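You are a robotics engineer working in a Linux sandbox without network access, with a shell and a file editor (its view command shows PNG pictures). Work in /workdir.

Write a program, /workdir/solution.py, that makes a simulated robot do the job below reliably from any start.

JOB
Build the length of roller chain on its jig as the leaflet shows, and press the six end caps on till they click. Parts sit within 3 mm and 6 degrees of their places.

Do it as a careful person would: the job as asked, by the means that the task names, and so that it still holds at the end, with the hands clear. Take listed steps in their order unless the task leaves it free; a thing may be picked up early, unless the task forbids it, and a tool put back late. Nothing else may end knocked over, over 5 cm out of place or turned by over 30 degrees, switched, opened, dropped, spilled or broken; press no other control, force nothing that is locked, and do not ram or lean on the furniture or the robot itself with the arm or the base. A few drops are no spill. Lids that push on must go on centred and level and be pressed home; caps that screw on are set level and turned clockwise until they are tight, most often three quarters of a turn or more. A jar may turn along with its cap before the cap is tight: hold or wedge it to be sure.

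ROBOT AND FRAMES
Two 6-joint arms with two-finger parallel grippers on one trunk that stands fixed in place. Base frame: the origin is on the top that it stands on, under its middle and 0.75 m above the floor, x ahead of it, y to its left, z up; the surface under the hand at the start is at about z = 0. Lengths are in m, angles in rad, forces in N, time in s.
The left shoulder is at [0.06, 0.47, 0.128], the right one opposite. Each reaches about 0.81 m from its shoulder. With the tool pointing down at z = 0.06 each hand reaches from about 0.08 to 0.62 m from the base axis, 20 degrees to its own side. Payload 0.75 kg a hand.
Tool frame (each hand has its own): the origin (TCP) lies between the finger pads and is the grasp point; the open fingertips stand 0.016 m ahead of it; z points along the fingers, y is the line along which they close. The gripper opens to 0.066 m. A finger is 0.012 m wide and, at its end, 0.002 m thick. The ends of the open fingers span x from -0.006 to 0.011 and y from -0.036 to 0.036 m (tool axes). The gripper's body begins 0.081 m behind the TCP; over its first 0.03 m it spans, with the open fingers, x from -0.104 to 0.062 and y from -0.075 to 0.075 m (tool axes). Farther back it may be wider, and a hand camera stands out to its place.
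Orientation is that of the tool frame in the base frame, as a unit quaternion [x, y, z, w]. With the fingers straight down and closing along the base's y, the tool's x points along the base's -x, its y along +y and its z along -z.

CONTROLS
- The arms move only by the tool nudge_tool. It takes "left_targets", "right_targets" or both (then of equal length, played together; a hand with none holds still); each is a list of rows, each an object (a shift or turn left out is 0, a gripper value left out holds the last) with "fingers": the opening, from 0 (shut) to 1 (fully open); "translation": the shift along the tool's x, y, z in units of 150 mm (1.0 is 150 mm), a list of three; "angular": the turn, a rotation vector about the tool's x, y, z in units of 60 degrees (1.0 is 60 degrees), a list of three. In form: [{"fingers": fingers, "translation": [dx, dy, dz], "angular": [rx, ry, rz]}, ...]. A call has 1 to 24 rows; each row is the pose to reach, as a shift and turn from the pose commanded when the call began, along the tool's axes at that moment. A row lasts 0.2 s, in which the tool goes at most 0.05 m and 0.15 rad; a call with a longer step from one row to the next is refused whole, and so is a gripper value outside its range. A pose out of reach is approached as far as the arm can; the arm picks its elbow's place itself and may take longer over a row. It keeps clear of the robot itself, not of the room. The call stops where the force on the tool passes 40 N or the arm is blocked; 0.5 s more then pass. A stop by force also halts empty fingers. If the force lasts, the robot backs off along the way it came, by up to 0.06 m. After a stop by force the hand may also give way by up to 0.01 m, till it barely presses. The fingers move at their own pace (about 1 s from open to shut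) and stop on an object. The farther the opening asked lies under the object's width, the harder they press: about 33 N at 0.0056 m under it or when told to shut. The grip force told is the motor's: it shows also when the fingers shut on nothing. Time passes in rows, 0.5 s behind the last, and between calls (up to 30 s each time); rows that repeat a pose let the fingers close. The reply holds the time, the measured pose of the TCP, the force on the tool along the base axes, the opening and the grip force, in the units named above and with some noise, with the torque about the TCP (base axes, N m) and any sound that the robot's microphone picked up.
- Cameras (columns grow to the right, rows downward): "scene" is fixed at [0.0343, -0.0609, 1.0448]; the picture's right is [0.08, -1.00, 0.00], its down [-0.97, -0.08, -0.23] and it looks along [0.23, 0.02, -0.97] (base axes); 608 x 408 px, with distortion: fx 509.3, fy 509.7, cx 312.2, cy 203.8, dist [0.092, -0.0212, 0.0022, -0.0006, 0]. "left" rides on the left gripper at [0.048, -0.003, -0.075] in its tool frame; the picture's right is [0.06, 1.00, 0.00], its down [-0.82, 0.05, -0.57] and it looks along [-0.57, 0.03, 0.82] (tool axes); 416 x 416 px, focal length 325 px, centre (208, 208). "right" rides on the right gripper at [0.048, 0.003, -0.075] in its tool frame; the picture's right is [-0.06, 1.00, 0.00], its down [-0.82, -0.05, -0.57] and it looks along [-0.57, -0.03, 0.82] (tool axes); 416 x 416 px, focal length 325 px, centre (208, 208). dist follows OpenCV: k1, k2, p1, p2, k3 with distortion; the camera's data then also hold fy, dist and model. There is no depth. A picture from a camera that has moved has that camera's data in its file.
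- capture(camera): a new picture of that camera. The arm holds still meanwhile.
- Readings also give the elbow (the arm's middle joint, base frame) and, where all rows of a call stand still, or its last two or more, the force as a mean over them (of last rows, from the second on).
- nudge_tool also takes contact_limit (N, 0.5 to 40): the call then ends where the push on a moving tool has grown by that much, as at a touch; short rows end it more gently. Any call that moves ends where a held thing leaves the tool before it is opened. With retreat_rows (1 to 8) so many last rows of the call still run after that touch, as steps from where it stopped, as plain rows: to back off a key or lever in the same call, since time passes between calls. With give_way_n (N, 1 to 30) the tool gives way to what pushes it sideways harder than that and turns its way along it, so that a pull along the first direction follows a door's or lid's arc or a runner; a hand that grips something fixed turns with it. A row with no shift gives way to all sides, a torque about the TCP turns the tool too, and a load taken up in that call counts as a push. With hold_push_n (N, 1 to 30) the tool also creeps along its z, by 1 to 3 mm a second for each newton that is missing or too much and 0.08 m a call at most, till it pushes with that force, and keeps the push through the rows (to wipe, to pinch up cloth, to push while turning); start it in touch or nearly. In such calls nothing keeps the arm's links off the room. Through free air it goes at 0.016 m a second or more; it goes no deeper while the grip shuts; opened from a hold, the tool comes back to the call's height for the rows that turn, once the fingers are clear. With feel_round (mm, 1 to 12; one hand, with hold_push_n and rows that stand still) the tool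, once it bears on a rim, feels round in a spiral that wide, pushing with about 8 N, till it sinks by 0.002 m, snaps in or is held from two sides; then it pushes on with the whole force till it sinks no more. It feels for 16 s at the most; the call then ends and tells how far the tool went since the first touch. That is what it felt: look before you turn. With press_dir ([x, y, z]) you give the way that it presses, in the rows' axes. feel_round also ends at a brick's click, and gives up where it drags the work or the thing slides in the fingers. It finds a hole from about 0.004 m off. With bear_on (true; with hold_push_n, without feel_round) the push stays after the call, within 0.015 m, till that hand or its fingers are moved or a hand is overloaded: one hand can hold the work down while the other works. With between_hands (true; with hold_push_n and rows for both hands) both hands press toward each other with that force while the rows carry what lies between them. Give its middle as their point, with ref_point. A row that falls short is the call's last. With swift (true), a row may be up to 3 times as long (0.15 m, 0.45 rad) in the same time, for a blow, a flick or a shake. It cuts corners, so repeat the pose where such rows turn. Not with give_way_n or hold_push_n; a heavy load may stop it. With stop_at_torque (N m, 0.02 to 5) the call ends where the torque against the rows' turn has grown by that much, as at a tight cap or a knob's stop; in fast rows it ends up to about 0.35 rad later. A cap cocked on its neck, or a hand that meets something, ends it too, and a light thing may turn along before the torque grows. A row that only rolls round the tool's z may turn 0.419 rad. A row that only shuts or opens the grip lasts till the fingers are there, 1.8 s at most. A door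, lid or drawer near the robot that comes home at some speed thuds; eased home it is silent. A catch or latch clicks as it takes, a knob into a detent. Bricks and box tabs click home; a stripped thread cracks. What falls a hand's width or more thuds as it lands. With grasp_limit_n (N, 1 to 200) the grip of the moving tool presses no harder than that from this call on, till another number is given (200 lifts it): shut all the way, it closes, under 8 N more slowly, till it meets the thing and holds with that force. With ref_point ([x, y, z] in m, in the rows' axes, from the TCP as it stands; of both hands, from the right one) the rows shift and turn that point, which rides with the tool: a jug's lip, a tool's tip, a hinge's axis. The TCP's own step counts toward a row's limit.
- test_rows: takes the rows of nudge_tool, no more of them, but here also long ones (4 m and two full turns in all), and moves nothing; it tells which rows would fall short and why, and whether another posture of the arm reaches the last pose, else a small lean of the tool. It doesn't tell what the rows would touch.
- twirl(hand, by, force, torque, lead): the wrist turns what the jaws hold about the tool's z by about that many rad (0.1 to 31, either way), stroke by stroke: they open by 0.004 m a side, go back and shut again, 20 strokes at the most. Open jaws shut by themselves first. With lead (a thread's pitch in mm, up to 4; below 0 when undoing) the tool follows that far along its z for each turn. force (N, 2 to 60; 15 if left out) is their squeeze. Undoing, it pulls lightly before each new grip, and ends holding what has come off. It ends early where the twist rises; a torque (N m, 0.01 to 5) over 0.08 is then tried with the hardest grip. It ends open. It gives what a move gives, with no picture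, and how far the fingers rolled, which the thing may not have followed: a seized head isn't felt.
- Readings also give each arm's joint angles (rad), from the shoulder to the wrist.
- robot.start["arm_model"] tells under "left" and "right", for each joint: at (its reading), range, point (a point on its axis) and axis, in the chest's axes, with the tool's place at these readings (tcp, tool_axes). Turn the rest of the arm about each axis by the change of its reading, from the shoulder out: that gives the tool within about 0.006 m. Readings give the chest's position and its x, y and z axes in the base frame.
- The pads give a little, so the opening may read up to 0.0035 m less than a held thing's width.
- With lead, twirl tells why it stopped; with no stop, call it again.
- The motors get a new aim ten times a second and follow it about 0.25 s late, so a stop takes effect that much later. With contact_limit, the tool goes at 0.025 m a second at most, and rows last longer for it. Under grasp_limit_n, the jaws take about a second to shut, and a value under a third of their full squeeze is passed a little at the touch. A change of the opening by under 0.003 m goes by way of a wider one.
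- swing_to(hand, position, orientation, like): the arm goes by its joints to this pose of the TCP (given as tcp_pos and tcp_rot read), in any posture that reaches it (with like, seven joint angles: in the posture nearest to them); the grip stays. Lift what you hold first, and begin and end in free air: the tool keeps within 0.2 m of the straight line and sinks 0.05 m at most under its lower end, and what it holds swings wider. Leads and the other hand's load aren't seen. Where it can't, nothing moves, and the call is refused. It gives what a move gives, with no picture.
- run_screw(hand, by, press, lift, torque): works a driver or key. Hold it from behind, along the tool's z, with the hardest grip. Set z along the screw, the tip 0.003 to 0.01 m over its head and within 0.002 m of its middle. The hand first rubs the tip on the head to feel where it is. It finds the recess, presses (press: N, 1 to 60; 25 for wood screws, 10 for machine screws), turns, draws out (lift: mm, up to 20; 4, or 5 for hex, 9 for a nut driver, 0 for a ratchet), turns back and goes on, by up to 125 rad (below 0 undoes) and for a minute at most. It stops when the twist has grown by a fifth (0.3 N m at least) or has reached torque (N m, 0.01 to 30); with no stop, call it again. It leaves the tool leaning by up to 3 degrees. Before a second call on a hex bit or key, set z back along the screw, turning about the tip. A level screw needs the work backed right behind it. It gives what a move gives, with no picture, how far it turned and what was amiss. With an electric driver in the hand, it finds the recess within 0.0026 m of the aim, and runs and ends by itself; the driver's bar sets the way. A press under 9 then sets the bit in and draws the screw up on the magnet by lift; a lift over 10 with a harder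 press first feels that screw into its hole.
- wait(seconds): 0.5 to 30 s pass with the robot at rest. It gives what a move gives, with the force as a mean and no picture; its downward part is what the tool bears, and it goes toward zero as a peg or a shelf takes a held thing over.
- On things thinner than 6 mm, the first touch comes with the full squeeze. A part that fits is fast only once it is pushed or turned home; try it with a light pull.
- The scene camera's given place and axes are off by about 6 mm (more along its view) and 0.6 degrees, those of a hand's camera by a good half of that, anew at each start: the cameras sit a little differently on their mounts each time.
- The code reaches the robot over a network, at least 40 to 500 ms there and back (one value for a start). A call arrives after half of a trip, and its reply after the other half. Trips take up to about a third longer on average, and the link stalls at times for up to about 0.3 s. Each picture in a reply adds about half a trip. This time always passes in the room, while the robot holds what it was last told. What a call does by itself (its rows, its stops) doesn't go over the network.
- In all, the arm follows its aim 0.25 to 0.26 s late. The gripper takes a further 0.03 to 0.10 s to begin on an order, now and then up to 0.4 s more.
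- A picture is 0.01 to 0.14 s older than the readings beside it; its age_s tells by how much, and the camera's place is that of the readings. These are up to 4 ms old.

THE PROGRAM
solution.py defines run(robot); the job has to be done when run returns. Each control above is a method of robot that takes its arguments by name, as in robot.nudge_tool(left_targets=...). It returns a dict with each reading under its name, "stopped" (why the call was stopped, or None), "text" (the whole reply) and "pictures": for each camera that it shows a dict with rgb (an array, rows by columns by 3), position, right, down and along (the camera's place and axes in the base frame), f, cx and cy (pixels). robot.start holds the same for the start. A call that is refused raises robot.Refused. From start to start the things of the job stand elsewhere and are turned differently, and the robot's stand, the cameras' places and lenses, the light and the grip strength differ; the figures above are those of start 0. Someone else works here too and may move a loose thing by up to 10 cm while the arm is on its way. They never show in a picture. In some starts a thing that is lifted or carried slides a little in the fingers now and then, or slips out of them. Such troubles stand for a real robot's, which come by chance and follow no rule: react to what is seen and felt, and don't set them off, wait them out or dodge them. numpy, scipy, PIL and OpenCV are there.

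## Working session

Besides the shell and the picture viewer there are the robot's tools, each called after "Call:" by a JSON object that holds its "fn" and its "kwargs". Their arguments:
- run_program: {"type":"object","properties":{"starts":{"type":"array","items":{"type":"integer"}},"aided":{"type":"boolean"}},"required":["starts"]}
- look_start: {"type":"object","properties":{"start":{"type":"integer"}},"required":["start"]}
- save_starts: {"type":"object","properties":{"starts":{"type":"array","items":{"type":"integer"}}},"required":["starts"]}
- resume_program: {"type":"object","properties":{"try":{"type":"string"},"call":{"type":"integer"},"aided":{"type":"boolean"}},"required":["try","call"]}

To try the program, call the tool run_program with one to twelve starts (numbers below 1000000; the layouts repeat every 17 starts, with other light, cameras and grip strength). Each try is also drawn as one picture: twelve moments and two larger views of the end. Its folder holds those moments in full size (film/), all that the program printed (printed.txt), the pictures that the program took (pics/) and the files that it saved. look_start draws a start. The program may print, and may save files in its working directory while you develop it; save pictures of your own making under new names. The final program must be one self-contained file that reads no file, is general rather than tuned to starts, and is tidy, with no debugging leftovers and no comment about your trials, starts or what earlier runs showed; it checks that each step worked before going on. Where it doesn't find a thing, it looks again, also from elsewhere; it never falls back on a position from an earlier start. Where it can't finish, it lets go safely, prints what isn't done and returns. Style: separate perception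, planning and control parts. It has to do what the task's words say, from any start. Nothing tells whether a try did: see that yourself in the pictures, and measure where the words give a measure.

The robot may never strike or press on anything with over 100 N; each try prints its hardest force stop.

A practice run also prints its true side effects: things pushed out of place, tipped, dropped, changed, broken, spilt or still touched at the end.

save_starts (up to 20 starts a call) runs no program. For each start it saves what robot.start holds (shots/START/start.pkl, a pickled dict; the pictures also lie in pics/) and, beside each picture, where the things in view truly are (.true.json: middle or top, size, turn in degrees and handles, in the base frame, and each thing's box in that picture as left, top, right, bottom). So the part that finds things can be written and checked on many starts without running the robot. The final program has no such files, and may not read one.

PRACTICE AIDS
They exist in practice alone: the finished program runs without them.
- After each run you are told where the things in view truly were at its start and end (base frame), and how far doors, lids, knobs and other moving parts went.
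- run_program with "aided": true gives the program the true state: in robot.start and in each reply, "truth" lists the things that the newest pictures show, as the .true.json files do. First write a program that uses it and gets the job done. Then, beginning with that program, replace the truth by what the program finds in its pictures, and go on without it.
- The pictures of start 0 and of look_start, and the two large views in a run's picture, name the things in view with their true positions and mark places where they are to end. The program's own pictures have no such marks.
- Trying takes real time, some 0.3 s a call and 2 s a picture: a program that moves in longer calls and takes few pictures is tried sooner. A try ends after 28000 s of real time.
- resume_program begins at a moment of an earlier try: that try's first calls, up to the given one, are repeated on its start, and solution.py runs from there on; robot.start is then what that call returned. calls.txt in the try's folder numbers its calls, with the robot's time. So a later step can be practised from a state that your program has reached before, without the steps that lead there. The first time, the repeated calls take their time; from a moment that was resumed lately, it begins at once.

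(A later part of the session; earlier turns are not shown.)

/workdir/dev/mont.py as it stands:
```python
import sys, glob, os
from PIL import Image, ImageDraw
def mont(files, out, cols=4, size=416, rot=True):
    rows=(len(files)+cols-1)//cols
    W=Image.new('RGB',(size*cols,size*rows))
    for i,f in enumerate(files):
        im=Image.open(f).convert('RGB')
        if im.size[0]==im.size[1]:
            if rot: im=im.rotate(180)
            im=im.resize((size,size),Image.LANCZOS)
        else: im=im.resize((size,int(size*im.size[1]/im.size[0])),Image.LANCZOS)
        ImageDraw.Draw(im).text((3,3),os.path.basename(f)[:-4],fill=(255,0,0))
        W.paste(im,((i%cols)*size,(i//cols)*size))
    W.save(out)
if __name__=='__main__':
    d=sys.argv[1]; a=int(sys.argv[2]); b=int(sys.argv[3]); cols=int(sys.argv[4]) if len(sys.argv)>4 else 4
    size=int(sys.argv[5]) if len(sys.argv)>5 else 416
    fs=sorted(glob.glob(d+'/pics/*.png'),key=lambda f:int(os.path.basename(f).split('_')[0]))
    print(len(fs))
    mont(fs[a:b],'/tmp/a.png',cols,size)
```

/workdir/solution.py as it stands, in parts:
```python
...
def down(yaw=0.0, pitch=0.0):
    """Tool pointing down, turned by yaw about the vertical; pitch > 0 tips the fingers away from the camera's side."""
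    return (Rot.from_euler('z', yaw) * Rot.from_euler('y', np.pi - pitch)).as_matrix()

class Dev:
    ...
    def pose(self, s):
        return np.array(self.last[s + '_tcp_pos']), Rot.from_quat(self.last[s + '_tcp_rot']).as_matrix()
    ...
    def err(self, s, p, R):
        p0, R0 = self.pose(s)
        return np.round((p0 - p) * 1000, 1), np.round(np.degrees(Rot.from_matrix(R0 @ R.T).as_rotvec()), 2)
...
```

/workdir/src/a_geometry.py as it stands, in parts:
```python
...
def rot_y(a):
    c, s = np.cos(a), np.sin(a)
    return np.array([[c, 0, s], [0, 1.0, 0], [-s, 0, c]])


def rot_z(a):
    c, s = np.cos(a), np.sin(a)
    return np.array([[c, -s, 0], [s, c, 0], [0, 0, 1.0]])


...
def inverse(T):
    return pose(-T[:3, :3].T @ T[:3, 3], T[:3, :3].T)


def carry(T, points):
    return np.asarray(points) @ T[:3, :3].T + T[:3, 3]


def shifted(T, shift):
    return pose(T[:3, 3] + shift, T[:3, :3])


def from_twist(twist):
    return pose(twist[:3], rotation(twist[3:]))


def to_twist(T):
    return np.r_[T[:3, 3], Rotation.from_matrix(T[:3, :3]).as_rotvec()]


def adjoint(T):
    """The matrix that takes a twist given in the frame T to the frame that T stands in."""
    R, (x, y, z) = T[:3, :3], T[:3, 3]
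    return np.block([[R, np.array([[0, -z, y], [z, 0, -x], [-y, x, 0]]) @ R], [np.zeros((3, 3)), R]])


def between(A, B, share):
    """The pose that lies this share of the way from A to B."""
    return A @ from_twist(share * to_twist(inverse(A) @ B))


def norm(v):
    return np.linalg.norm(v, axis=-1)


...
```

```bash
cd /workdir
cat > src/d_kinematics.py <<'E'


# ======================================================================================================
# Kinematics
# ======================================================================================================

SIDES = ('left', 'right')
UPPER_ARM = np.array([0.0595, 0.0, 0.3])
FOREARM, HAND_LENGTH, WRIST_REACH = 0.3, 0.2, 0.592
JOINT_LOW = np.array([-2.9, -1.72, 0.1, -2.8, 0.2, -2.9])
JOINT_HIGH = np.array([2.9, 1.17, 3.02, 2.8, 2.12, 2.9])
FULL_OPENING = 0.066


class Kinematics:
    """One arm's joints, and how its true hand and camera stand off from what the motors read."""

    # Spread of the errors: camera mount (6), joint zeros (6), the arm's stand (6).
    SPREAD = np.r_[3 * MM, 3 * MM, 6 * MM, [0.006] * 3, 0.015, 0.02, 0.02, 0.04, 0.04, 0.03, [3 * MM] * 3, [0.008] * 3]

    def __init__(self, side, shoulder):
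        self.side = side
        self.sign = 1.0 if side == 'right' else -1.0
        self.shoulder = np.array(shoulder, float)
        self.errors = np.zeros(18)
        self.given_mount = np.eye(4)

    def chain(self, q):
        """The tool's pose, and a point on each joint's axis with that axis."""
        R1 = rot_z(self.sign * q[0])
        elbow = self.shoulder + R1 @ rot_y(q[1]) @ UPPER_ARM
        R3 = R1 @ rot_y(q[1] + q[2])
        wrist = elbow + FOREARM * R3[:, 2]
        R5 = R3 @ rot_z(self.sign * q[3]) @ rot_y(q[4])
        tool = pose(wrist + HAND_LENGTH * R5[:, 2], R5 @ rot_z(self.sign * q[5]))
        points = np.array([self.shoulder, self.shoulder, elbow, wrist, wrist, wrist])
        axes = np.array([self.sign * UP, R1[:, 1], R1[:, 1], self.sign * R3[:, 2], R5[:, 1], self.sign * R5[:, 2]])
        return tool, points, axes

    def read_pose(self, q):
        return self.chain(q)[0]

    def jacobian(self, q):
        tool, points, axes = self.chain(q)
        return np.vstack([np.cross(axes, tool[:3, 3] - points).T, axes.T])

    def stand(self):
        return pose(self.shoulder) @ from_twist(self.errors[12:]) @ pose(-self.shoulder)

    def tool(self, q):
        return self.stand() @ self.read_pose(q + self.errors[6:12])

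    def mount(self):
        return self.given_mount @ from_twist(self.errors[:6])

    def camera(self, q):
        return self.tool(q) @ self.mount()

    def camera_by_errors(self, q):
        """How the camera moves, as a twist in its own frame, with each of the errors."""
        _, points, axes = self.chain(q + self.errors[6:12])
        to_camera = adjoint(inverse(self.camera(q)) @ self.stand())
        return np.hstack([np.eye(6), to_camera @ np.vstack([np.cross(points, axes).T, axes.T]),
                          to_camera @ adjoint(pose(self.shoulder))])

    def refine(self, q, position, turn, turn_noise):
        """Joint angles that agree with the coarse angle readings and with the finer readings of the pose."""
        read = self.read_pose(q)
        miss = np.r_[position - read[:3, 3], Rotation.from_matrix(turn @ read[:3, :3].T).as_rotvec()]
        weights = np.r_[[1 / (0.12 * MM)] * 3, [1 / turn_noise] * 3]
        A = np.vstack([self.jacobian(q) * weights[:, None], np.eye(6) / 0.001])
        return q + np.linalg.lstsq(A, np.r_[miss * weights, np.zeros(6)], rcond=None)[0]

    def solve(self, T, checked=True):
        """The joint readings that bring the true tool to this pose, or None if it is out of reach."""
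        T = inverse(self.stand()) @ T
        wrist = T[:3, 3] - HAND_LENGTH * T[:3, 2] - self.shoulder
        upper, distance = norm(UPPER_ARM), norm(wrist)
        if checked and not (0.13 < distance < WRIST_REACH and np.hypot(wrist[0], wrist[1]) > 0.03):
            return None
        crank = np.arctan2(UPPER_ARM[0], UPPER_ARM[2])
        bend = np.arccos(np.clip((distance ** 2 - upper ** 2 - FOREARM ** 2) / (2 * upper * FOREARM), -1, 1))
        waist = np.arctan2(wrist[1], wrist[0])
        lift = np.arctan2(np.hypot(wrist[0], wrist[1]), wrist[2]) - crank \
            - np.arctan2(FOREARM * np.sin(bend), upper + FOREARM * np.cos(bend))
        M = (rot_z(waist) @ rot_y(lift + bend + crank)).T @ T[:3, :3]
        q = np.array([self.sign * waist, lift, bend + crank, self.sign * np.arctan2(M[1, 2], M[0, 2]),
                      np.arccos(np.clip(M[2, 2], -1, 1)), self.sign * np.arctan2(M[2, 1], -M[2, 0])])
        q -= self.errors[6:12]
        return q if not checked or (np.all(q > JOINT_LOW) and np.all(q < JOINT_HIGH)) else None


def hand_turn(azimuth, lean):
    """The fingers point down and lean towards the azimuth; the camera is behind them and looks that way."""
    return rot_z(azimuth) @ rot_y(np.pi - lean)
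E
cat > src/i_control.py <<'E'


# ======================================================================================================
# Control: the arms
# ======================================================================================================

DEAD_BAND = np.array([0.002, 0.0085, 0.0085, 0.002, 0.002, 0.002])
ROW_SHIFT, ROW_TURN, MOST_ROWS = 0.15, np.pi / 3, 24


class Arm:
    """Moves one hand to true poses. It keeps count of how far each motor's aim leads its joint (the slack)."""

    def __init__(self, rig, kinematics):
        self.rig, self.kin, self.side = rig, kinematics, kinematics.side
        self.q, self.slack = np.zeros(6), np.zeros(6)
        self.opening, self.grip_force, self.force = FULL_OPENING, 0.0, np.zeros(3)

    def read(self, reply):
        turn = Rotation.from_quat(reply[self.side + '_tcp_rot']).as_matrix()
        self.q = self.kin.refine(np.delete(reply[self.side + '_joint angles'], 2),
                                 np.array(reply[self.side + '_tcp_pos']), turn, 0.001)
        self.opening = reply[self.side + '_opening']
        self.grip_force = reply[self.side + '_gripper_force']
        self.force = np.array(reply[self.side + '_ft_force'])

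    @property
    def tool(self):
        return self.kin.tool(self.q)

    def send(self, aims, opening=None, touching=False, **options):
        """Plays these joint aims, one a row. Returns whether the call ran to its end."""
        start = inverse(self.kin.read_pose(self.q + self.slack))
        rows = []
        for aim in aims:
            twist = to_twist(start @ self.kin.read_pose(aim))
            rows.append({'translation': (twist[:3] / ROW_SHIFT).tolist(), 'angular': (twist[3:] / ROW_TURN).tolist()})
            if opening is not None:
                rows[-1]['fingers'] = float(np.clip(opening / FULL_OPENING, 0, 1))
        reply = self.rig.call('nudge_tool', **{self.side + '_targets': rows}, **options)
        if reply['stopped']:
            self.slack = np.zeros(6)
        else:
            self.slack = aims[-1] - self.q
            if not touching:
                self.slack = np.clip(self.slack, -1.6 * DEAD_BAND - 0.002, 1.6 * DEAD_BAND + 0.002)
        return not reply['stopped']

    def follow(self, path, opening=None, touching=False, hold=1, **options):
        """Goes through these joint angles, one a row, leading each joint by its dead band."""
        for first in range(0, len(path), MOST_ROWS - 2):
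            aims, before, lead = [], self.q, self.slack
            for q in path[first:first + MOST_ROWS - 2]:
                way = np.sign(q - before)
                loaded = np.maximum(DEAD_BAND, np.minimum(way * lead, 1.3 * DEAD_BAND + 0.001))
                lead = np.where(np.abs(q - before) > 0.0004, way * loaded, 0.6 * lead)
                aims.append(q + lead)
                before = q
            if not self.send(aims + aims[-1:] * hold, opening, touching, **options):
                return False
        return True

    def line(self, goal, step=0.02, turn=0.1, **options):
        """A straight move, in rows of this length and this turn."""
        start = self.tool
        twist = to_twist(inverse(start) @ goal)
        count = int(np.ceil(max(norm(twist[:3]) / step, norm(twist[3:]) / turn, 1)))
        return self.follow([self.kin.solve(between(start, goal, (i + 1) / count), False) for i in range(count)],
                           **options)

    def miss(self, goal, point=(0, 0, 0)):
        """How far a point that rides with the tool is from where it would be with the tool at the goal."""
        return carry(self.tool, point) - carry(goal, point)

    def settle(self, goal, within=0.4 * MM, point=(0, 0, 0), tries=6):
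        for _ in range(tries):
            if norm(self.miss(goal, point)) < within and norm(to_twist(inverse(goal) @ self.tool)[3:]) < 15 * within:
                return True
            self.line(goal, 0.006, 0.05)
        return norm(self.miss(goal, point)) < within

    def set_fingers(self, opening, **options):
        self.send([self.q + self.slack] * 2, opening, True, **options)
E
cat > dev/e4.py <<'E'

import pickle
CAL = dict(left=[2.9,-0.5,-1.3,1.4,0.5,0.7, -0.8,1.4,5.4,10.7,7.5,-3.5, 5.3,1.3,2.3,2.5,-5.5,0.1],
           right=[-2.7,1.3,0,0.5,-1.6,0.5, 10.6,-12.5,-2.5,-49.7,25.4,16.5, 2.3,1.9,1.2,-4.4,13.0,0.9])
class Rig:
    def __init__(self, robot):
        self.robot = robot
        self.arms = {s: Arm(self, Kinematics(s, [0.06, y, 0.128])) for s, y in zip(SIDES, (0.47, -0.47))}
        self.log = [('start', {}, robot.start)]
        self.truth = robot.start.get('truth')
        for a in self.arms.values():
            a.read(robot.start); a.kin.errors = np.array(CAL[a.side]) * MM
    def call(self, name, **kw):
        rep = getattr(self.robot, name)(**kw)
        self.log.append((name, kw, rep))
        if 'left_tcp_pos' in rep:
            for a in self.arms.values(): a.read(rep)
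        if rep.get('truth'): self.truth = rep['truth']
        extra = [l for l in rep['text'].split('\n') if not l.startswith(('left', 'right', 'chest', 'time', 'taken'))]
        if extra or rep['stopped']: print('   >>', len(self.log) - 1, rep['stopped'], extra, {k: v for k, v in rep.items() if not k.startswith(('left', 'right', 'chest', 'time', 'taken', 'text', 'truth', 'pict', 'stopped', 'arm_m'))})
        return rep
    def snap(self, c): return self.call('capture', camera=c)
    def save(self): pickle.dump(self.log, open('log.pkl', 'wb'))
np.set_printoptions(suppress=True, linewidth=200, precision=2)
E
cat > dev/e4run.py <<'E'
def run(robot):
    rig = Rig(robot); rng = np.random.default_rng(0)
    rig.arms['right'].line(pose([0.3, -0.35, 0.25], hand_turn(0, 0)))
    for s, p in [('left', [0.26, 0.1, 0.2]), ('right', [0.26, -0.05, 0.2])]:
        a = rig.arms[s]
        T = pose(p, hand_turn(0, 0.7))
        a.line(T, 0.03)
        for k in range(7):
            G = shifted(T, rng.normal(0, 0.004, 3)); e = []
            for i in range(5):
                a.line(G, 0.006); e.append(round(float(norm(a.miss(G))) * 1000, 2))
            rig.call('wait', seconds=2)
            print(e, a.miss(G) * 1000, a.slack * 1000)
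        for step, n in [(0.002, 6), (0.01, 3)]:
            a.settle(T); e = []
            for i in range(n):
                G = shifted(T, [0, 0, -step * (i + 1)]); a.line(G, 0.003); e.append(np.round(a.miss(G) * 1000, 1).tolist())
            print(e)
        a.line(shifted(T, [0, -0.3 * a.kin.sign, 0.05]), 0.03)
    rig.save()
E
cat src/a_*.py src/d_*.py src/i_*.py dev/e4.py dev/e4run.py > solution.py
```

```text
(no output)
```

Call:
{"fn": "run_program", "kwargs": {"starts": [10]}}

```text
start 10: the program ran to its end; ended at 187 s after 128 calls; force stops 0; side effects: none; picture: runs/007_start10/film.png
truly, at the start (base frame, m): pin link middle [0.38, 0.145, 0.073], turned -80.0 degrees; outer plate middle [0.206, 0.423, 0.025], turned -92.0 degrees; pin link middle [0.357, 0.01, 0.073], turned 84.0 degrees; outer plate middle [0.203, 0.353, 0.025], turned -92.0 degrees; pin link middle [0.397, 0.409, 0.073], turned -178.0 degrees; outer plate middle [0.2, 0.283, 0.025], turned -92.0 degrees; inner link middle [0.115, 0.301, 0.007], turned -21.0 degrees; inner link middle [0.192, 0.026, 0.007], turned 85.0 degrees; conveyor roller middle [0.26, -0.17, 0.07], turned -87.0 degrees; conveyor roller middle [0.264, -0.234, 0.07], turned -87.0 degrees; conveyor roller middle [0.267, -0.299, 0.07], turned -87.0 degrees; conveyor roller middle [0.32, -0.166, 0.07], turned -87.0 degrees; conveyor roller middle [0.323, -0.231, 0.07], turned -87.0 degrees; conveyor roller middle [0.327, -0.296, 0.07], turned -87.0 degrees; end cap middle [0.158, -0.176, 0.023], turned -87.0 degrees; end cap middle [0.162, -0.241, 0.023], turned -87.0 degrees
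truly, at the end (base frame, m): pin link middle [0.38, 0.145, 0.073], turned -80.0 degrees; outer plate middle [0.206, 0.423, 0.025], turned -92.0 degrees; pin link middle [0.357, 0.01, 0.073], turned 84.0 degrees; outer plate middle [0.203, 0.353, 0.025], turned -92.0 degrees; pin link middle [0.397, 0.409, 0.073], turned -178.0 degrees; outer plate middle [0.2, 0.283, 0.025], turned -92.0 degrees; inner link middle [0.115, 0.301, 0.007], turned -21.0 degrees; inner link middle [0.192, 0.026, 0.007], turned 85.0 degrees; conveyor roller middle [0.26, -0.17, 0.07], turned -87.0 degrees; conveyor roller middle [0.264, -0.234, 0.07], turned -87.0 degrees; conveyor roller middle [0.267, -0.299, 0.07], turned -87.0 degrees; conveyor roller middle [0.32, -0.166, 0.07], turned -87.0 degrees; conveyor roller middle [0.323, -0.231, 0.07], turned -87.0 degrees; conveyor roller middle [0.327, -0.296, 0.07], turned -87.0 degrees; end cap middle [0.158, -0.176, 0.023], turned -87.0 degrees; end cap middle [0.162, -0.241, 0.023], turned -87.0 degrees
[2.83, 1.27, 1.76, 1.81, 0.68] [ 0.2  -0.81  1.34] [ -3.21 -12.89  -7.64  -3.7   -4.43  -4.96]
[3.01, 3.58, 2.23, 0.5, 2.03] [-0.21  0.98 -1.89] [ -2.45 -13.18   3.83  -3.49  -2.23   2.6 ]
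[2.11, 1.15, 0.88, 1.5, 1.86] [-0.75 -0.96 -0.62] [ -4.52 -11.71  -3.58  -2.59  -2.75  -1.7 ]
[2.68, 1.97, 0.9, 1.19, 1.08] [ 0.21  1.15 -0.85] [ -1.35 -10.95   9.83   0.34  -5.2    3.24]
[1.28, 1.59, 0.7, 1.42, 0.29] [ 0.14 -0.8   1.04] [ -1.03 -12.76  -7.83  -2.83  -1.58   3.58]
[1.65, 1.72, 1.63, 2.93, 1.2] [ 0.22 -0.39  0.03] [  1.87 -14.96  -8.25  -2.19  -4.36   4.14]
[2.98, 1.46, 1.0, 1.27, 1.41] [-0.03  0.76 -0.91] [  3.56 -14.15   6.11  -5.2   -5.18   2.25]
[[-0.0, 0.5, -0.8], [0.0, -0.6, 0.2], [0.3, -0.4, -0.1], [0.4, 0.6, 0.5], [0.3, -0.2, 0.4], [0.1, 0.5, -0.3]]
[[0.1, 0.2, 0.7], [0.2, -0.5, 0.9], [-0.2, 0.0, 0.1]]
[8.23, 1.36, 0.66, 1.47, 0.56] [ 0.06 -0.91 -0.62] [ 3.78  9.4   9.82 -1.23 -1.74 -0.17]
[3.09, 2.61, 1.71, 2.14, 1.61] [1.25 0.26 0.81] [  5.2  -11.75   9.86  -2.43   2.19   2.54]
[1.81, 0.49, 0.21, 0.52, 1.82] [0.25 1.59 2.66] [  0.63 -12.17  -4.31   4.69  -2.34  -0.85]
[0.61, 1.05, 0.59, 2.14, 1.84] [0.35 0.23 2.69] [  2.81 -13.4   -0.64  -2.84  -3.99   2.03]
[0.65, 2.43, 1.12, 0.89, 0.96] [ 0.16 -0.42 -0.85] [  4.05 -12.9    5.28   1.17   3.38   3.88]
[2.3, 1.91, 0.85, 1.96, 0.97] [-0.43 -0.76  0.34] [ 0.4   6.18  9.96  2.4  -0.7   2.  ]
[1.56, 0.86, 2.54, 0.58, 1.13] [-0.16 -1.08  0.18] [-1.45  6.66  4.22  2.3  -0.43  3.62]
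[[0.1, 0.1, 1.4], [0.6, -0.4, 0.3], [0.6, -0.4, -0.9], [0.6, 0.7, 0.8], [-0.2, 0.7, -0.3], [0.1, 0.0, 0.4]]
[[0.2, -0.1, 0.8], [0.3, 0.3, 1.2], [0.4, -0.4, 1.2]]
```

```bash
cd /workdir; ls; ls src dev runs; wc -l src/* dev/*
```

```text
dev
pics
runs
shots
solution.py
src
start0
dev:
base.py
e1.py
e2.py
e3.py
e4.py
e4run.py
geo.py
mont.py
study.py
study1.py
study2.py
study3.py
study4.py

runs:
002_start1
003_start3
005_start10
005_start27
005_start44
006_start10
007_start10

src:
a_geometry.py
b_shape.py
d_kinematics.py
i_control.py
   96 src/a_geometry.py
  100 src/b_shape.py
   95 src/d_kinematics.py
   83 src/i_control.py
   75 dev/base.py
   41 dev/e1.py
   25 dev/e2.py
   47 dev/e3.py
   24 dev/e4.py
   20 dev/e4run.py
   28 dev/geo.py
   20 dev/mont.py
   54 dev/study.py
   71 dev/study1.py
   32 dev/study2.py
   56 dev/study3.py
   49 dev/study4.py
  916 total
```

```bash
cd /workdir; cat src/a_geometry.py src/b_shape.py src/d_kinematics.py src/i_control.py
```

```text
"""Builds a length of roller chain on its jig: pin links, inner links, outer plates, rollers, end caps."""
import itertools

import cv2
import numpy as np
from scipy.spatial.transform import Rotation

MM = 0.001
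DEG = np.pi / 180
UP = np.array([0.0, 0.0, 1.0])


# ======================================================================================================
# Geometry. A pose is a 4 x 4 matrix, a twist is six numbers: a shift, then a rotation vector.
# ======================================================================================================

def rot_x(a):
    c, s = np.cos(a), np.sin(a)
    return np.array([[1.0, 0, 0], [0, c, -s], [0, s, c]])


def rot_y(a):
    c, s = np.cos(a), np.sin(a)
    return np.array([[c, 0, s], [0, 1.0, 0], [-s, 0, c]])


def rot_z(a):
    c, s = np.cos(a), np.sin(a)
    return np.array([[c, -s, 0], [s, c, 0], [0, 0, 1.0]])


def rotation(vector):
    return cv2.Rodrigues(np.array(vector, float))[0]


def pose(position=(0, 0, 0), turn=None):
    T = np.eye(4)
    T[:3, 3] = position
    if turn is not None:
        T[:3, :3] = turn
    return T


def inverse(T):
    return pose(-T[:3, :3].T @ T[:3, 3], T[:3, :3].T)


def carry(T, points):
    return np.asarray(points) @ T[:3, :3].T + T[:3, 3]


def shifted(T, shift):
    return pose(T[:3, 3] + shift, T[:3, :3])


def from_twist(twist):
    return pose(twist[:3], rotation(twist[3:]))


def to_twist(T):
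    return np.r_[T[:3, 3], Rotation.from_matrix(T[:3, :3]).as_rotvec()]


def adjoint(T):
    """The matrix that takes a twist given in the frame T to the frame that T stands in."""
    R, (x, y, z) = T[:3, :3], T[:3, 3]
    return np.block([[R, np.array([[0, -z, y], [z, 0, -x], [-y, x, 0]]) @ R], [np.zeros((3, 3)), R]])


def between(A, B, share):
    """The pose that lies this share of the way from A to B."""
    return A @ from_twist(share * to_twist(inverse(A) @ B))


def norm(v):
    return np.linalg.norm(v, axis=-1)


def unit(v):
    v = np.asarray(v, float)
    return v / np.maximum(norm(v), 1e-12)[..., None]


def angle_between(a, b):
    return float(np.arccos(np.clip(unit(a) @ unit(b), -1, 1)))


def heading(T):
    return float(np.arctan2(T[1, 0], T[0, 0]))


def frame_along(z, x):
    """The rotation whose z is the given one, with its x as near to the given one as can be."""
    z = unit(z)
    y = unit(np.cross(z, x))
    return np.column_stack([np.cross(y, z), y, z])


class Shape:
    """A rigid thing made of upright cylinders and boxes, with the edges that a picture shows of it."""

    def __init__(self):
        self.cylinders = np.zeros((0, 5))       # x, y, radius, bottom, top
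        self.boxes = np.zeros((0, 6))           # x, y, half length, half width, bottom, top
        self.rods = np.zeros((0, 6))            # x, y, radius, z, and the slope of a cone, weight
        self.rims = np.zeros((0, 14))           # point, tangent, normals of both faces, is a hole, weight

    def add_rim(self, points, tangents, face, other_face, hole=False, weight=1.0):
        columns = np.broadcast_arrays(points, tangents, face, other_face)
        extra = np.tile([float(hole), weight], (len(points), 1))
        self.rims = np.vstack([self.rims, np.hstack(columns + (extra,))])

    def add_line(self, a, b, face, other_face, count, weight=1.0):
        a, b = np.array(a, float), np.array(b, float)
        shares = (np.arange(count)[:, None] + 0.5) / count
        self.add_rim(a + shares * (b - a), unit(b - a), face, other_face, weight=weight)

    def add_arc(self, x, y, z, radius, up, count, start=0.0, sweep=2 * np.pi, hole=False, weight=1.0):
        a = start + sweep * (np.arange(count) + 0.5) / count
        out = np.column_stack([np.cos(a), np.sin(a), 0 * a])
        self.add_rim([x, y, z] + radius * out, np.cross(UP, out), up * UP, up * UP if hole else out, hole, weight)

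    def add_rod(self, x, y, radius, bottom, top, count, top_radius=None, weight=1.0):
        """A cylinder or cone, of which the outline is seen."""
        top_radius = radius if top_radius is None else top_radius
        share = (np.arange(count) + 0.5) / count
        columns = np.broadcast_arrays(x, y, radius + share * (top_radius - radius), bottom + share * (top - bottom),
                                      (top_radius - radius) / (top - bottom), weight)
        self.rods = np.vstack([self.rods, np.column_stack(columns)])
        self.cylinders = np.vstack([self.cylinders, [x, y, min(radius, top_radius), bottom, top]])

    def add_block(self, x, y, length, width, bottom, top, counts, weight=1.0):
        self.boxes = np.vstack([self.boxes, [x, y, length / 2, width / 2, bottom, top]])
        corners = np.array([[1, -1, 0], [1, 1, 0], [-1, 1, 0], [-1, -1, 0]]) * [length / 2, width / 2, 0] + [x, y, top]
        for i, count in enumerate([counts[1], counts[0]] * 2):
            a, b = corners[i], corners[(i + 1) % 4]
            self.add_line(a, b, UP, unit(np.cross(b - a, UP)), count, weight)

    def add_link_plate(self, half_pitch, radius, bottom, top):
        self.boxes = np.vstack([self.boxes, [0, 0, half_pitch, radius, bottom, top]])
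        for side in (1, -1):
            self.cylinders = np.vstack([self.cylinders, [side * half_pitch, 0, radius, bottom, top]])
            for z, up in ((top, 1), (bottom, -1)):
                self.add_arc(side * half_pitch, 0, z, radius, up, 12, -side * np.pi / 2, np.pi)
                self.add_line([-half_pitch, side * radius, z], [half_pitch, side * radius, z],
                              up * UP, np.array([0.0, side, 0]), 10)

    def edges(self, eye):
        """Points, tangents, hole flags, weights and numbers of the edges that face an eye at this place."""
        rims = self.rims
        sight = unit(eye - rims[:, :3])
        facing = np.maximum((sight * rims[:, 6:9]).sum(1), (sight * rims[:, 9:12]).sum(1)) > 0.08
        parts = [np.column_stack([rims[:, :6], rims[:, 12:], np.arange(len(rims))])[facing]]
        x, y, radius, z, slope, weight = self.rods.T
        reach = np.hypot(eye[0] - x, eye[1] - y)
        cosine = (radius + slope * (eye[2] - z)) / np.maximum(reach, 1e-9)
        for k, side in enumerate((1, -1)):
            a = np.arctan2(eye[1] - y, eye[0] - x) + side * np.arccos(np.clip(cosine, -1, 1))
            c, s = np.cos(a), np.sin(a)
            rows = np.column_stack([x + radius * c, y + radius * s, z, slope * c, slope * s, 1 + 0 * z, 0 * z, weight,
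                                    len(rims) + k * len(z) + np.arange(len(z))])
            parts.append(rows[np.abs(cosine) < 0.9])
        rows = np.vstack(parts)
        return rows[:, :3], rows[:, 3:6], rows[:, 6] > 0, rows[:, 7], rows[:, 8].astype(int)

    def hides(self, points, eye, margin):
        """Which points the thing, grown by the margin, hides from the eye."""
        ray = eye - points
        ray = np.where(np.abs(ray) < 1e-9, 1e-9, ray)[:, None, :]
        points = points[:, None, :]
        hidden = np.zeros(len(points), bool)
        if len(self.cylinders):
            x, y, radius, bottom, top = self.cylinders.T
            ends = (np.array([bottom - margin, top + margin])[:, None, :] - points[..., 2]) / ray[..., 2]
            first, last = np.maximum(ends.min(0), 0), np.minimum(ends.max(0), 1)
            dx, dy = points[..., 0] - x, points[..., 1] - y
            t = np.clip(-(dx * ray[..., 0] + dy * ray[..., 1]) / (ray[..., :2] ** 2).sum(-1), first, last)
            hidden |= ((first < last) & (np.hypot(dx + t * ray[..., 0], dy + t * ray[..., 1]) < radius + margin)).any(1)
        if len(self.boxes):
            x, y, a, b, bottom, top = self.boxes.T
            t0 = (np.column_stack([x - a, y - b, bottom]) - margin - points) / ray
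            t1 = (np.column_stack([x + a, y + b, top]) + margin - points) / ray
            first, last = np.maximum(np.minimum(t0, t1).max(-1), 0), np.minimum(np.maximum(t0, t1).min(-1), 1)
            hidden |= (first < last).any(1)
        return hidden

    def distance(self, points):
        """How far each point is from the thing; below zero inside it."""
        points = points[:, None, :]
        x, y, radius, bottom, top = self.cylinders.T
        gaps = [np.stack([np.hypot(points[..., 0] - x, points[..., 1] - y) - radius,
                          np.maximum(bottom - points[..., 2], points[..., 2] - top)], -1)]
        x, y, a, b, bottom, top = self.boxes.T
        gaps.append(np.stack([np.abs(points[..., 0] - x) - a, np.abs(points[..., 1] - y) - b,
                              np.maximum(bottom - points[..., 2], points[..., 2] - top)], -1))
        return np.hstack([norm(np.maximum(g, 0)) + np.minimum(g.max(-1), 0) for g in gaps]).min(1)


# ======================================================================================================
# Kinematics
# ======================================================================================================

SIDES = ('left', 'right')
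UPPER_ARM = np.array([0.0595, 0.0, 0.3])
FOREARM, HAND_LENGTH, WRIST_REACH = 0.3, 0.2, 0.592
JOINT_LOW = np.array([-2.9, -1.72, 0.1, -2.8, 0.2, -2.9])
JOINT_HIGH = np.array([2.9, 1.17, 3.02, 2.8, 2.12, 2.9])
FULL_OPENING = 0.066


class Kinematics:
    """One arm's joints, and how its true hand and camera stand off from what the motors read."""

    # Spread of the errors: camera mount (6), joint zeros (6), the arm's stand (6).
    SPREAD = np.r_[3 * MM, 3 * MM, 6 * MM, [0.006] * 3, 0.015, 0.02, 0.02, 0.04, 0.04, 0.03, [3 * MM] * 3, [0.008] * 3]

    def __init__(self, side, shoulder):
        self.side = side
        self.sign = 1.0 if side == 'right' else -1.0
        self.shoulder = np.array(shoulder, float)
        self.errors = np.zeros(18)
        self.given_mount = np.eye(4)

    def chain(self, q):
        """The tool's pose, and a point on each joint's axis with that axis."""
        R1 = rot_z(self.sign * q[0])
        elbow = self.shoulder + R1 @ rot_y(q[1]) @ UPPER_ARM
        R3 = R1 @ rot_y(q[1] + q[2])
        wrist = elbow + FOREARM * R3[:, 2]
        R5 = R3 @ rot_z(self.sign * q[3]) @ rot_y(q[4])
        tool = pose(wrist + HAND_LENGTH * R5[:, 2], R5 @ rot_z(self.sign * q[5]))
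        points = np.array([self.shoulder, self.shoulder, elbow, wrist, wrist, wrist])
        axes = np.array([self.sign * UP, R1[:, 1], R1[:, 1], self.sign * R3[:, 2], R5[:, 1], self.sign * R5[:, 2]])
        return tool, points, axes

    def read_pose(self, q):
        return self.chain(q)[0]

    def jacobian(self, q):
        tool, points, axes = self.chain(q)
        return np.vstack([np.cross(axes, tool[:3, 3] - points).T, axes.T])

    def stand(self):
        return pose(self.shoulder) @ from_twist(self.errors[12:]) @ pose(-self.shoulder)

    def tool(self, q):
        return self.stand() @ self.read_pose(q + self.errors[6:12])

    def mount(self):
        return self.given_mount @ from_twist(self.errors[:6])

    def camera(self, q):
        return self.tool(q) @ self.mount()

    def camera_by_errors(self, q):
        """How the camera moves, as a twist in its own frame, with each of the errors."""
        _, points, axes = self.chain(q + self.errors[6:12])
        to_camera = adjoint(inverse(self.camera(q)) @ self.stand())
        return np.hstack([np.eye(6), to_camera @ np.vstack([np.cross(points, axes).T, axes.T]),
                          to_camera @ adjoint(pose(self.shoulder))])

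    def refine(self, q, position, turn, turn_noise):
        """Joint angles that agree with the coarse angle readings and with the finer readings of the pose."""
        read = self.read_pose(q)
        miss = np.r_[position - read[:3, 3], Rotation.from_matrix(turn @ read[:3, :3].T).as_rotvec()]
        weights = np.r_[[1 / (0.12 * MM)] * 3, [1 / turn_noise] * 3]
        A = np.vstack([self.jacobian(q) * weights[:, None], np.eye(6) / 0.001])
        return q + np.linalg.lstsq(A, np.r_[miss * weights, np.zeros(6)], rcond=None)[0]

    def solve(self, T, checked=True):
        """The joint readings that bring the true tool to this pose, or None if it is out of reach."""
        T = inverse(self.stand()) @ T
        wrist = T[:3, 3] - HAND_LENGTH * T[:3, 2] - self.shoulder
        upper, distance = norm(UPPER_ARM), norm(wrist)
        if checked and not (0.13 < distance < WRIST_REACH and np.hypot(wrist[0], wrist[1]) > 0.03):
            return None
        crank = np.arctan2(UPPER_ARM[0], UPPER_ARM[2])
        bend = np.arccos(np.clip((distance ** 2 - upper ** 2 - FOREARM ** 2) / (2 * upper * FOREARM), -1, 1))
        waist = np.arctan2(wrist[1], wrist[0])
        lift = np.arctan2(np.hypot(wrist[0], wrist[1]), wrist[2]) - crank \
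            - np.arctan2(FOREARM * np.sin(bend), upper + FOREARM * np.cos(bend))
        M = (rot_z(waist) @ rot_y(lift + bend + crank)).T @ T[:3, :3]
        q = np.array([self.sign * waist, lift, bend + crank, self.sign * np.arctan2(M[1, 2], M[0, 2]),
                      np.arccos(np.clip(M[2, 2], -1, 1)), self.sign * np.arctan2(M[2, 1], -M[2, 0])])
        q -= self.errors[6:12]
        return q if not checked or (np.all(q > JOINT_LOW) and np.all(q < JOINT_HIGH)) else None


def hand_turn(azimuth, lean):
    """The fingers point down and lean towards the azimuth; the camera is behind them and looks that way."""
    return rot_z(azimuth) @ rot_y(np.pi - lean)


# ======================================================================================================
# Control: the arms
# ======================================================================================================

DEAD_BAND = np.array([0.002, 0.0085, 0.0085, 0.002, 0.002, 0.002])
ROW_SHIFT, ROW_TURN, MOST_ROWS = 0.15, np.pi / 3, 24


class Arm:
    """Moves one hand to true poses. It keeps count of how far each motor's aim leads its joint (the slack)."""

    def __init__(self, rig, kinematics):
        self.rig, self.kin, self.side = rig, kinematics, kinematics.side
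        self.q, self.slack = np.zeros(6), np.zeros(6)
        self.opening, self.grip_force, self.force = FULL_OPENING, 0.0, np.zeros(3)

    def read(self, reply):
        turn = Rotation.from_quat(reply[self.side + '_tcp_rot']).as_matrix()
        self.q = self.kin.refine(np.delete(reply[self.side + '_joint angles'], 2),
                                 np.array(reply[self.side + '_tcp_pos']), turn, 0.001)
        self.opening = reply[self.side + '_opening']
        self.grip_force = reply[self.side + '_gripper_force']
        self.force = np.array(reply[self.side + '_ft_force'])

    @property
    def tool(self):
        return self.kin.tool(self.q)

    def send(self, aims, opening=None, touching=False, **options):
        """Plays these joint aims, one a row. Returns whether the call ran to its end."""
        start = inverse(self.kin.read_pose(self.q + self.slack))
        rows = []
        for aim in aims:
            twist = to_twist(start @ self.kin.read_pose(aim))
            rows.append({'translation': (twist[:3] / ROW_SHIFT).tolist(), 'angular': (twist[3:] / ROW_TURN).tolist()})
            if opening is not None:
                rows[-1]['fingers'] = float(np.clip(opening / FULL_OPENING, 0, 1))
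        reply = self.rig.call('nudge_tool', **{self.side + '_targets': rows}, **options)
        if reply['stopped']:
            self.slack = np.zeros(6)
        else:
            self.slack = aims[-1] - self.q
            if not touching:
                self.slack = np.clip(self.slack, -1.6 * DEAD_BAND - 0.002, 1.6 * DEAD_BAND + 0.002)
        return not reply['stopped']

    def follow(self, path, opening=None, touching=False, hold=1, **options):
        """Goes through these joint angles, one a row, leading each joint by its dead band."""
        for first in range(0, len(path), MOST_ROWS - 2):
            aims, before, lead = [], self.q, self.slack
            for q in path[first:first + MOST_ROWS - 2]:
                way = np.sign(q - before)
                loaded = np.maximum(DEAD_BAND, np.minimum(way * lead, 1.3 * DEAD_BAND + 0.001))
                lead = np.where(np.abs(q - before) > 0.0004, way * loaded, 0.6 * lead)
                aims.append(q + lead)
                before = q
            if not self.send(aims + aims[-1:] * hold, opening, touching, **options):
                return False
        return True

    def line(self, goal, step=0.02, turn=0.1, **options):
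        """A straight move, in rows of this length and this turn."""
        start = self.tool
        twist = to_twist(inverse(start) @ goal)
        count = int(np.ceil(max(norm(twist[:3]) / step, norm(twist[3:]) / turn, 1)))
        return self.follow([self.kin.solve(between(start, goal, (i + 1) / count), False) for i in range(count)],
                           **options)

    def miss(self, goal, point=(0, 0, 0)):
        """How far a point that rides with the tool is from where it would be with the tool at the goal."""
        return carry(self.tool, point) - carry(goal, point)

    def settle(self, goal, within=0.4 * MM, point=(0, 0, 0), tries=6):
        for _ in range(tries):
            if norm(self.miss(goal, point)) < within and norm(to_twist(inverse(goal) @ self.tool)[3:]) < 15 * within:
                return True
            self.line(goal, 0.006, 0.05)
        return norm(self.miss(goal, point)) < within

    def set_fingers(self, opening, **options):
        self.send([self.q + self.slack] * 2, opening, True, **options)
```

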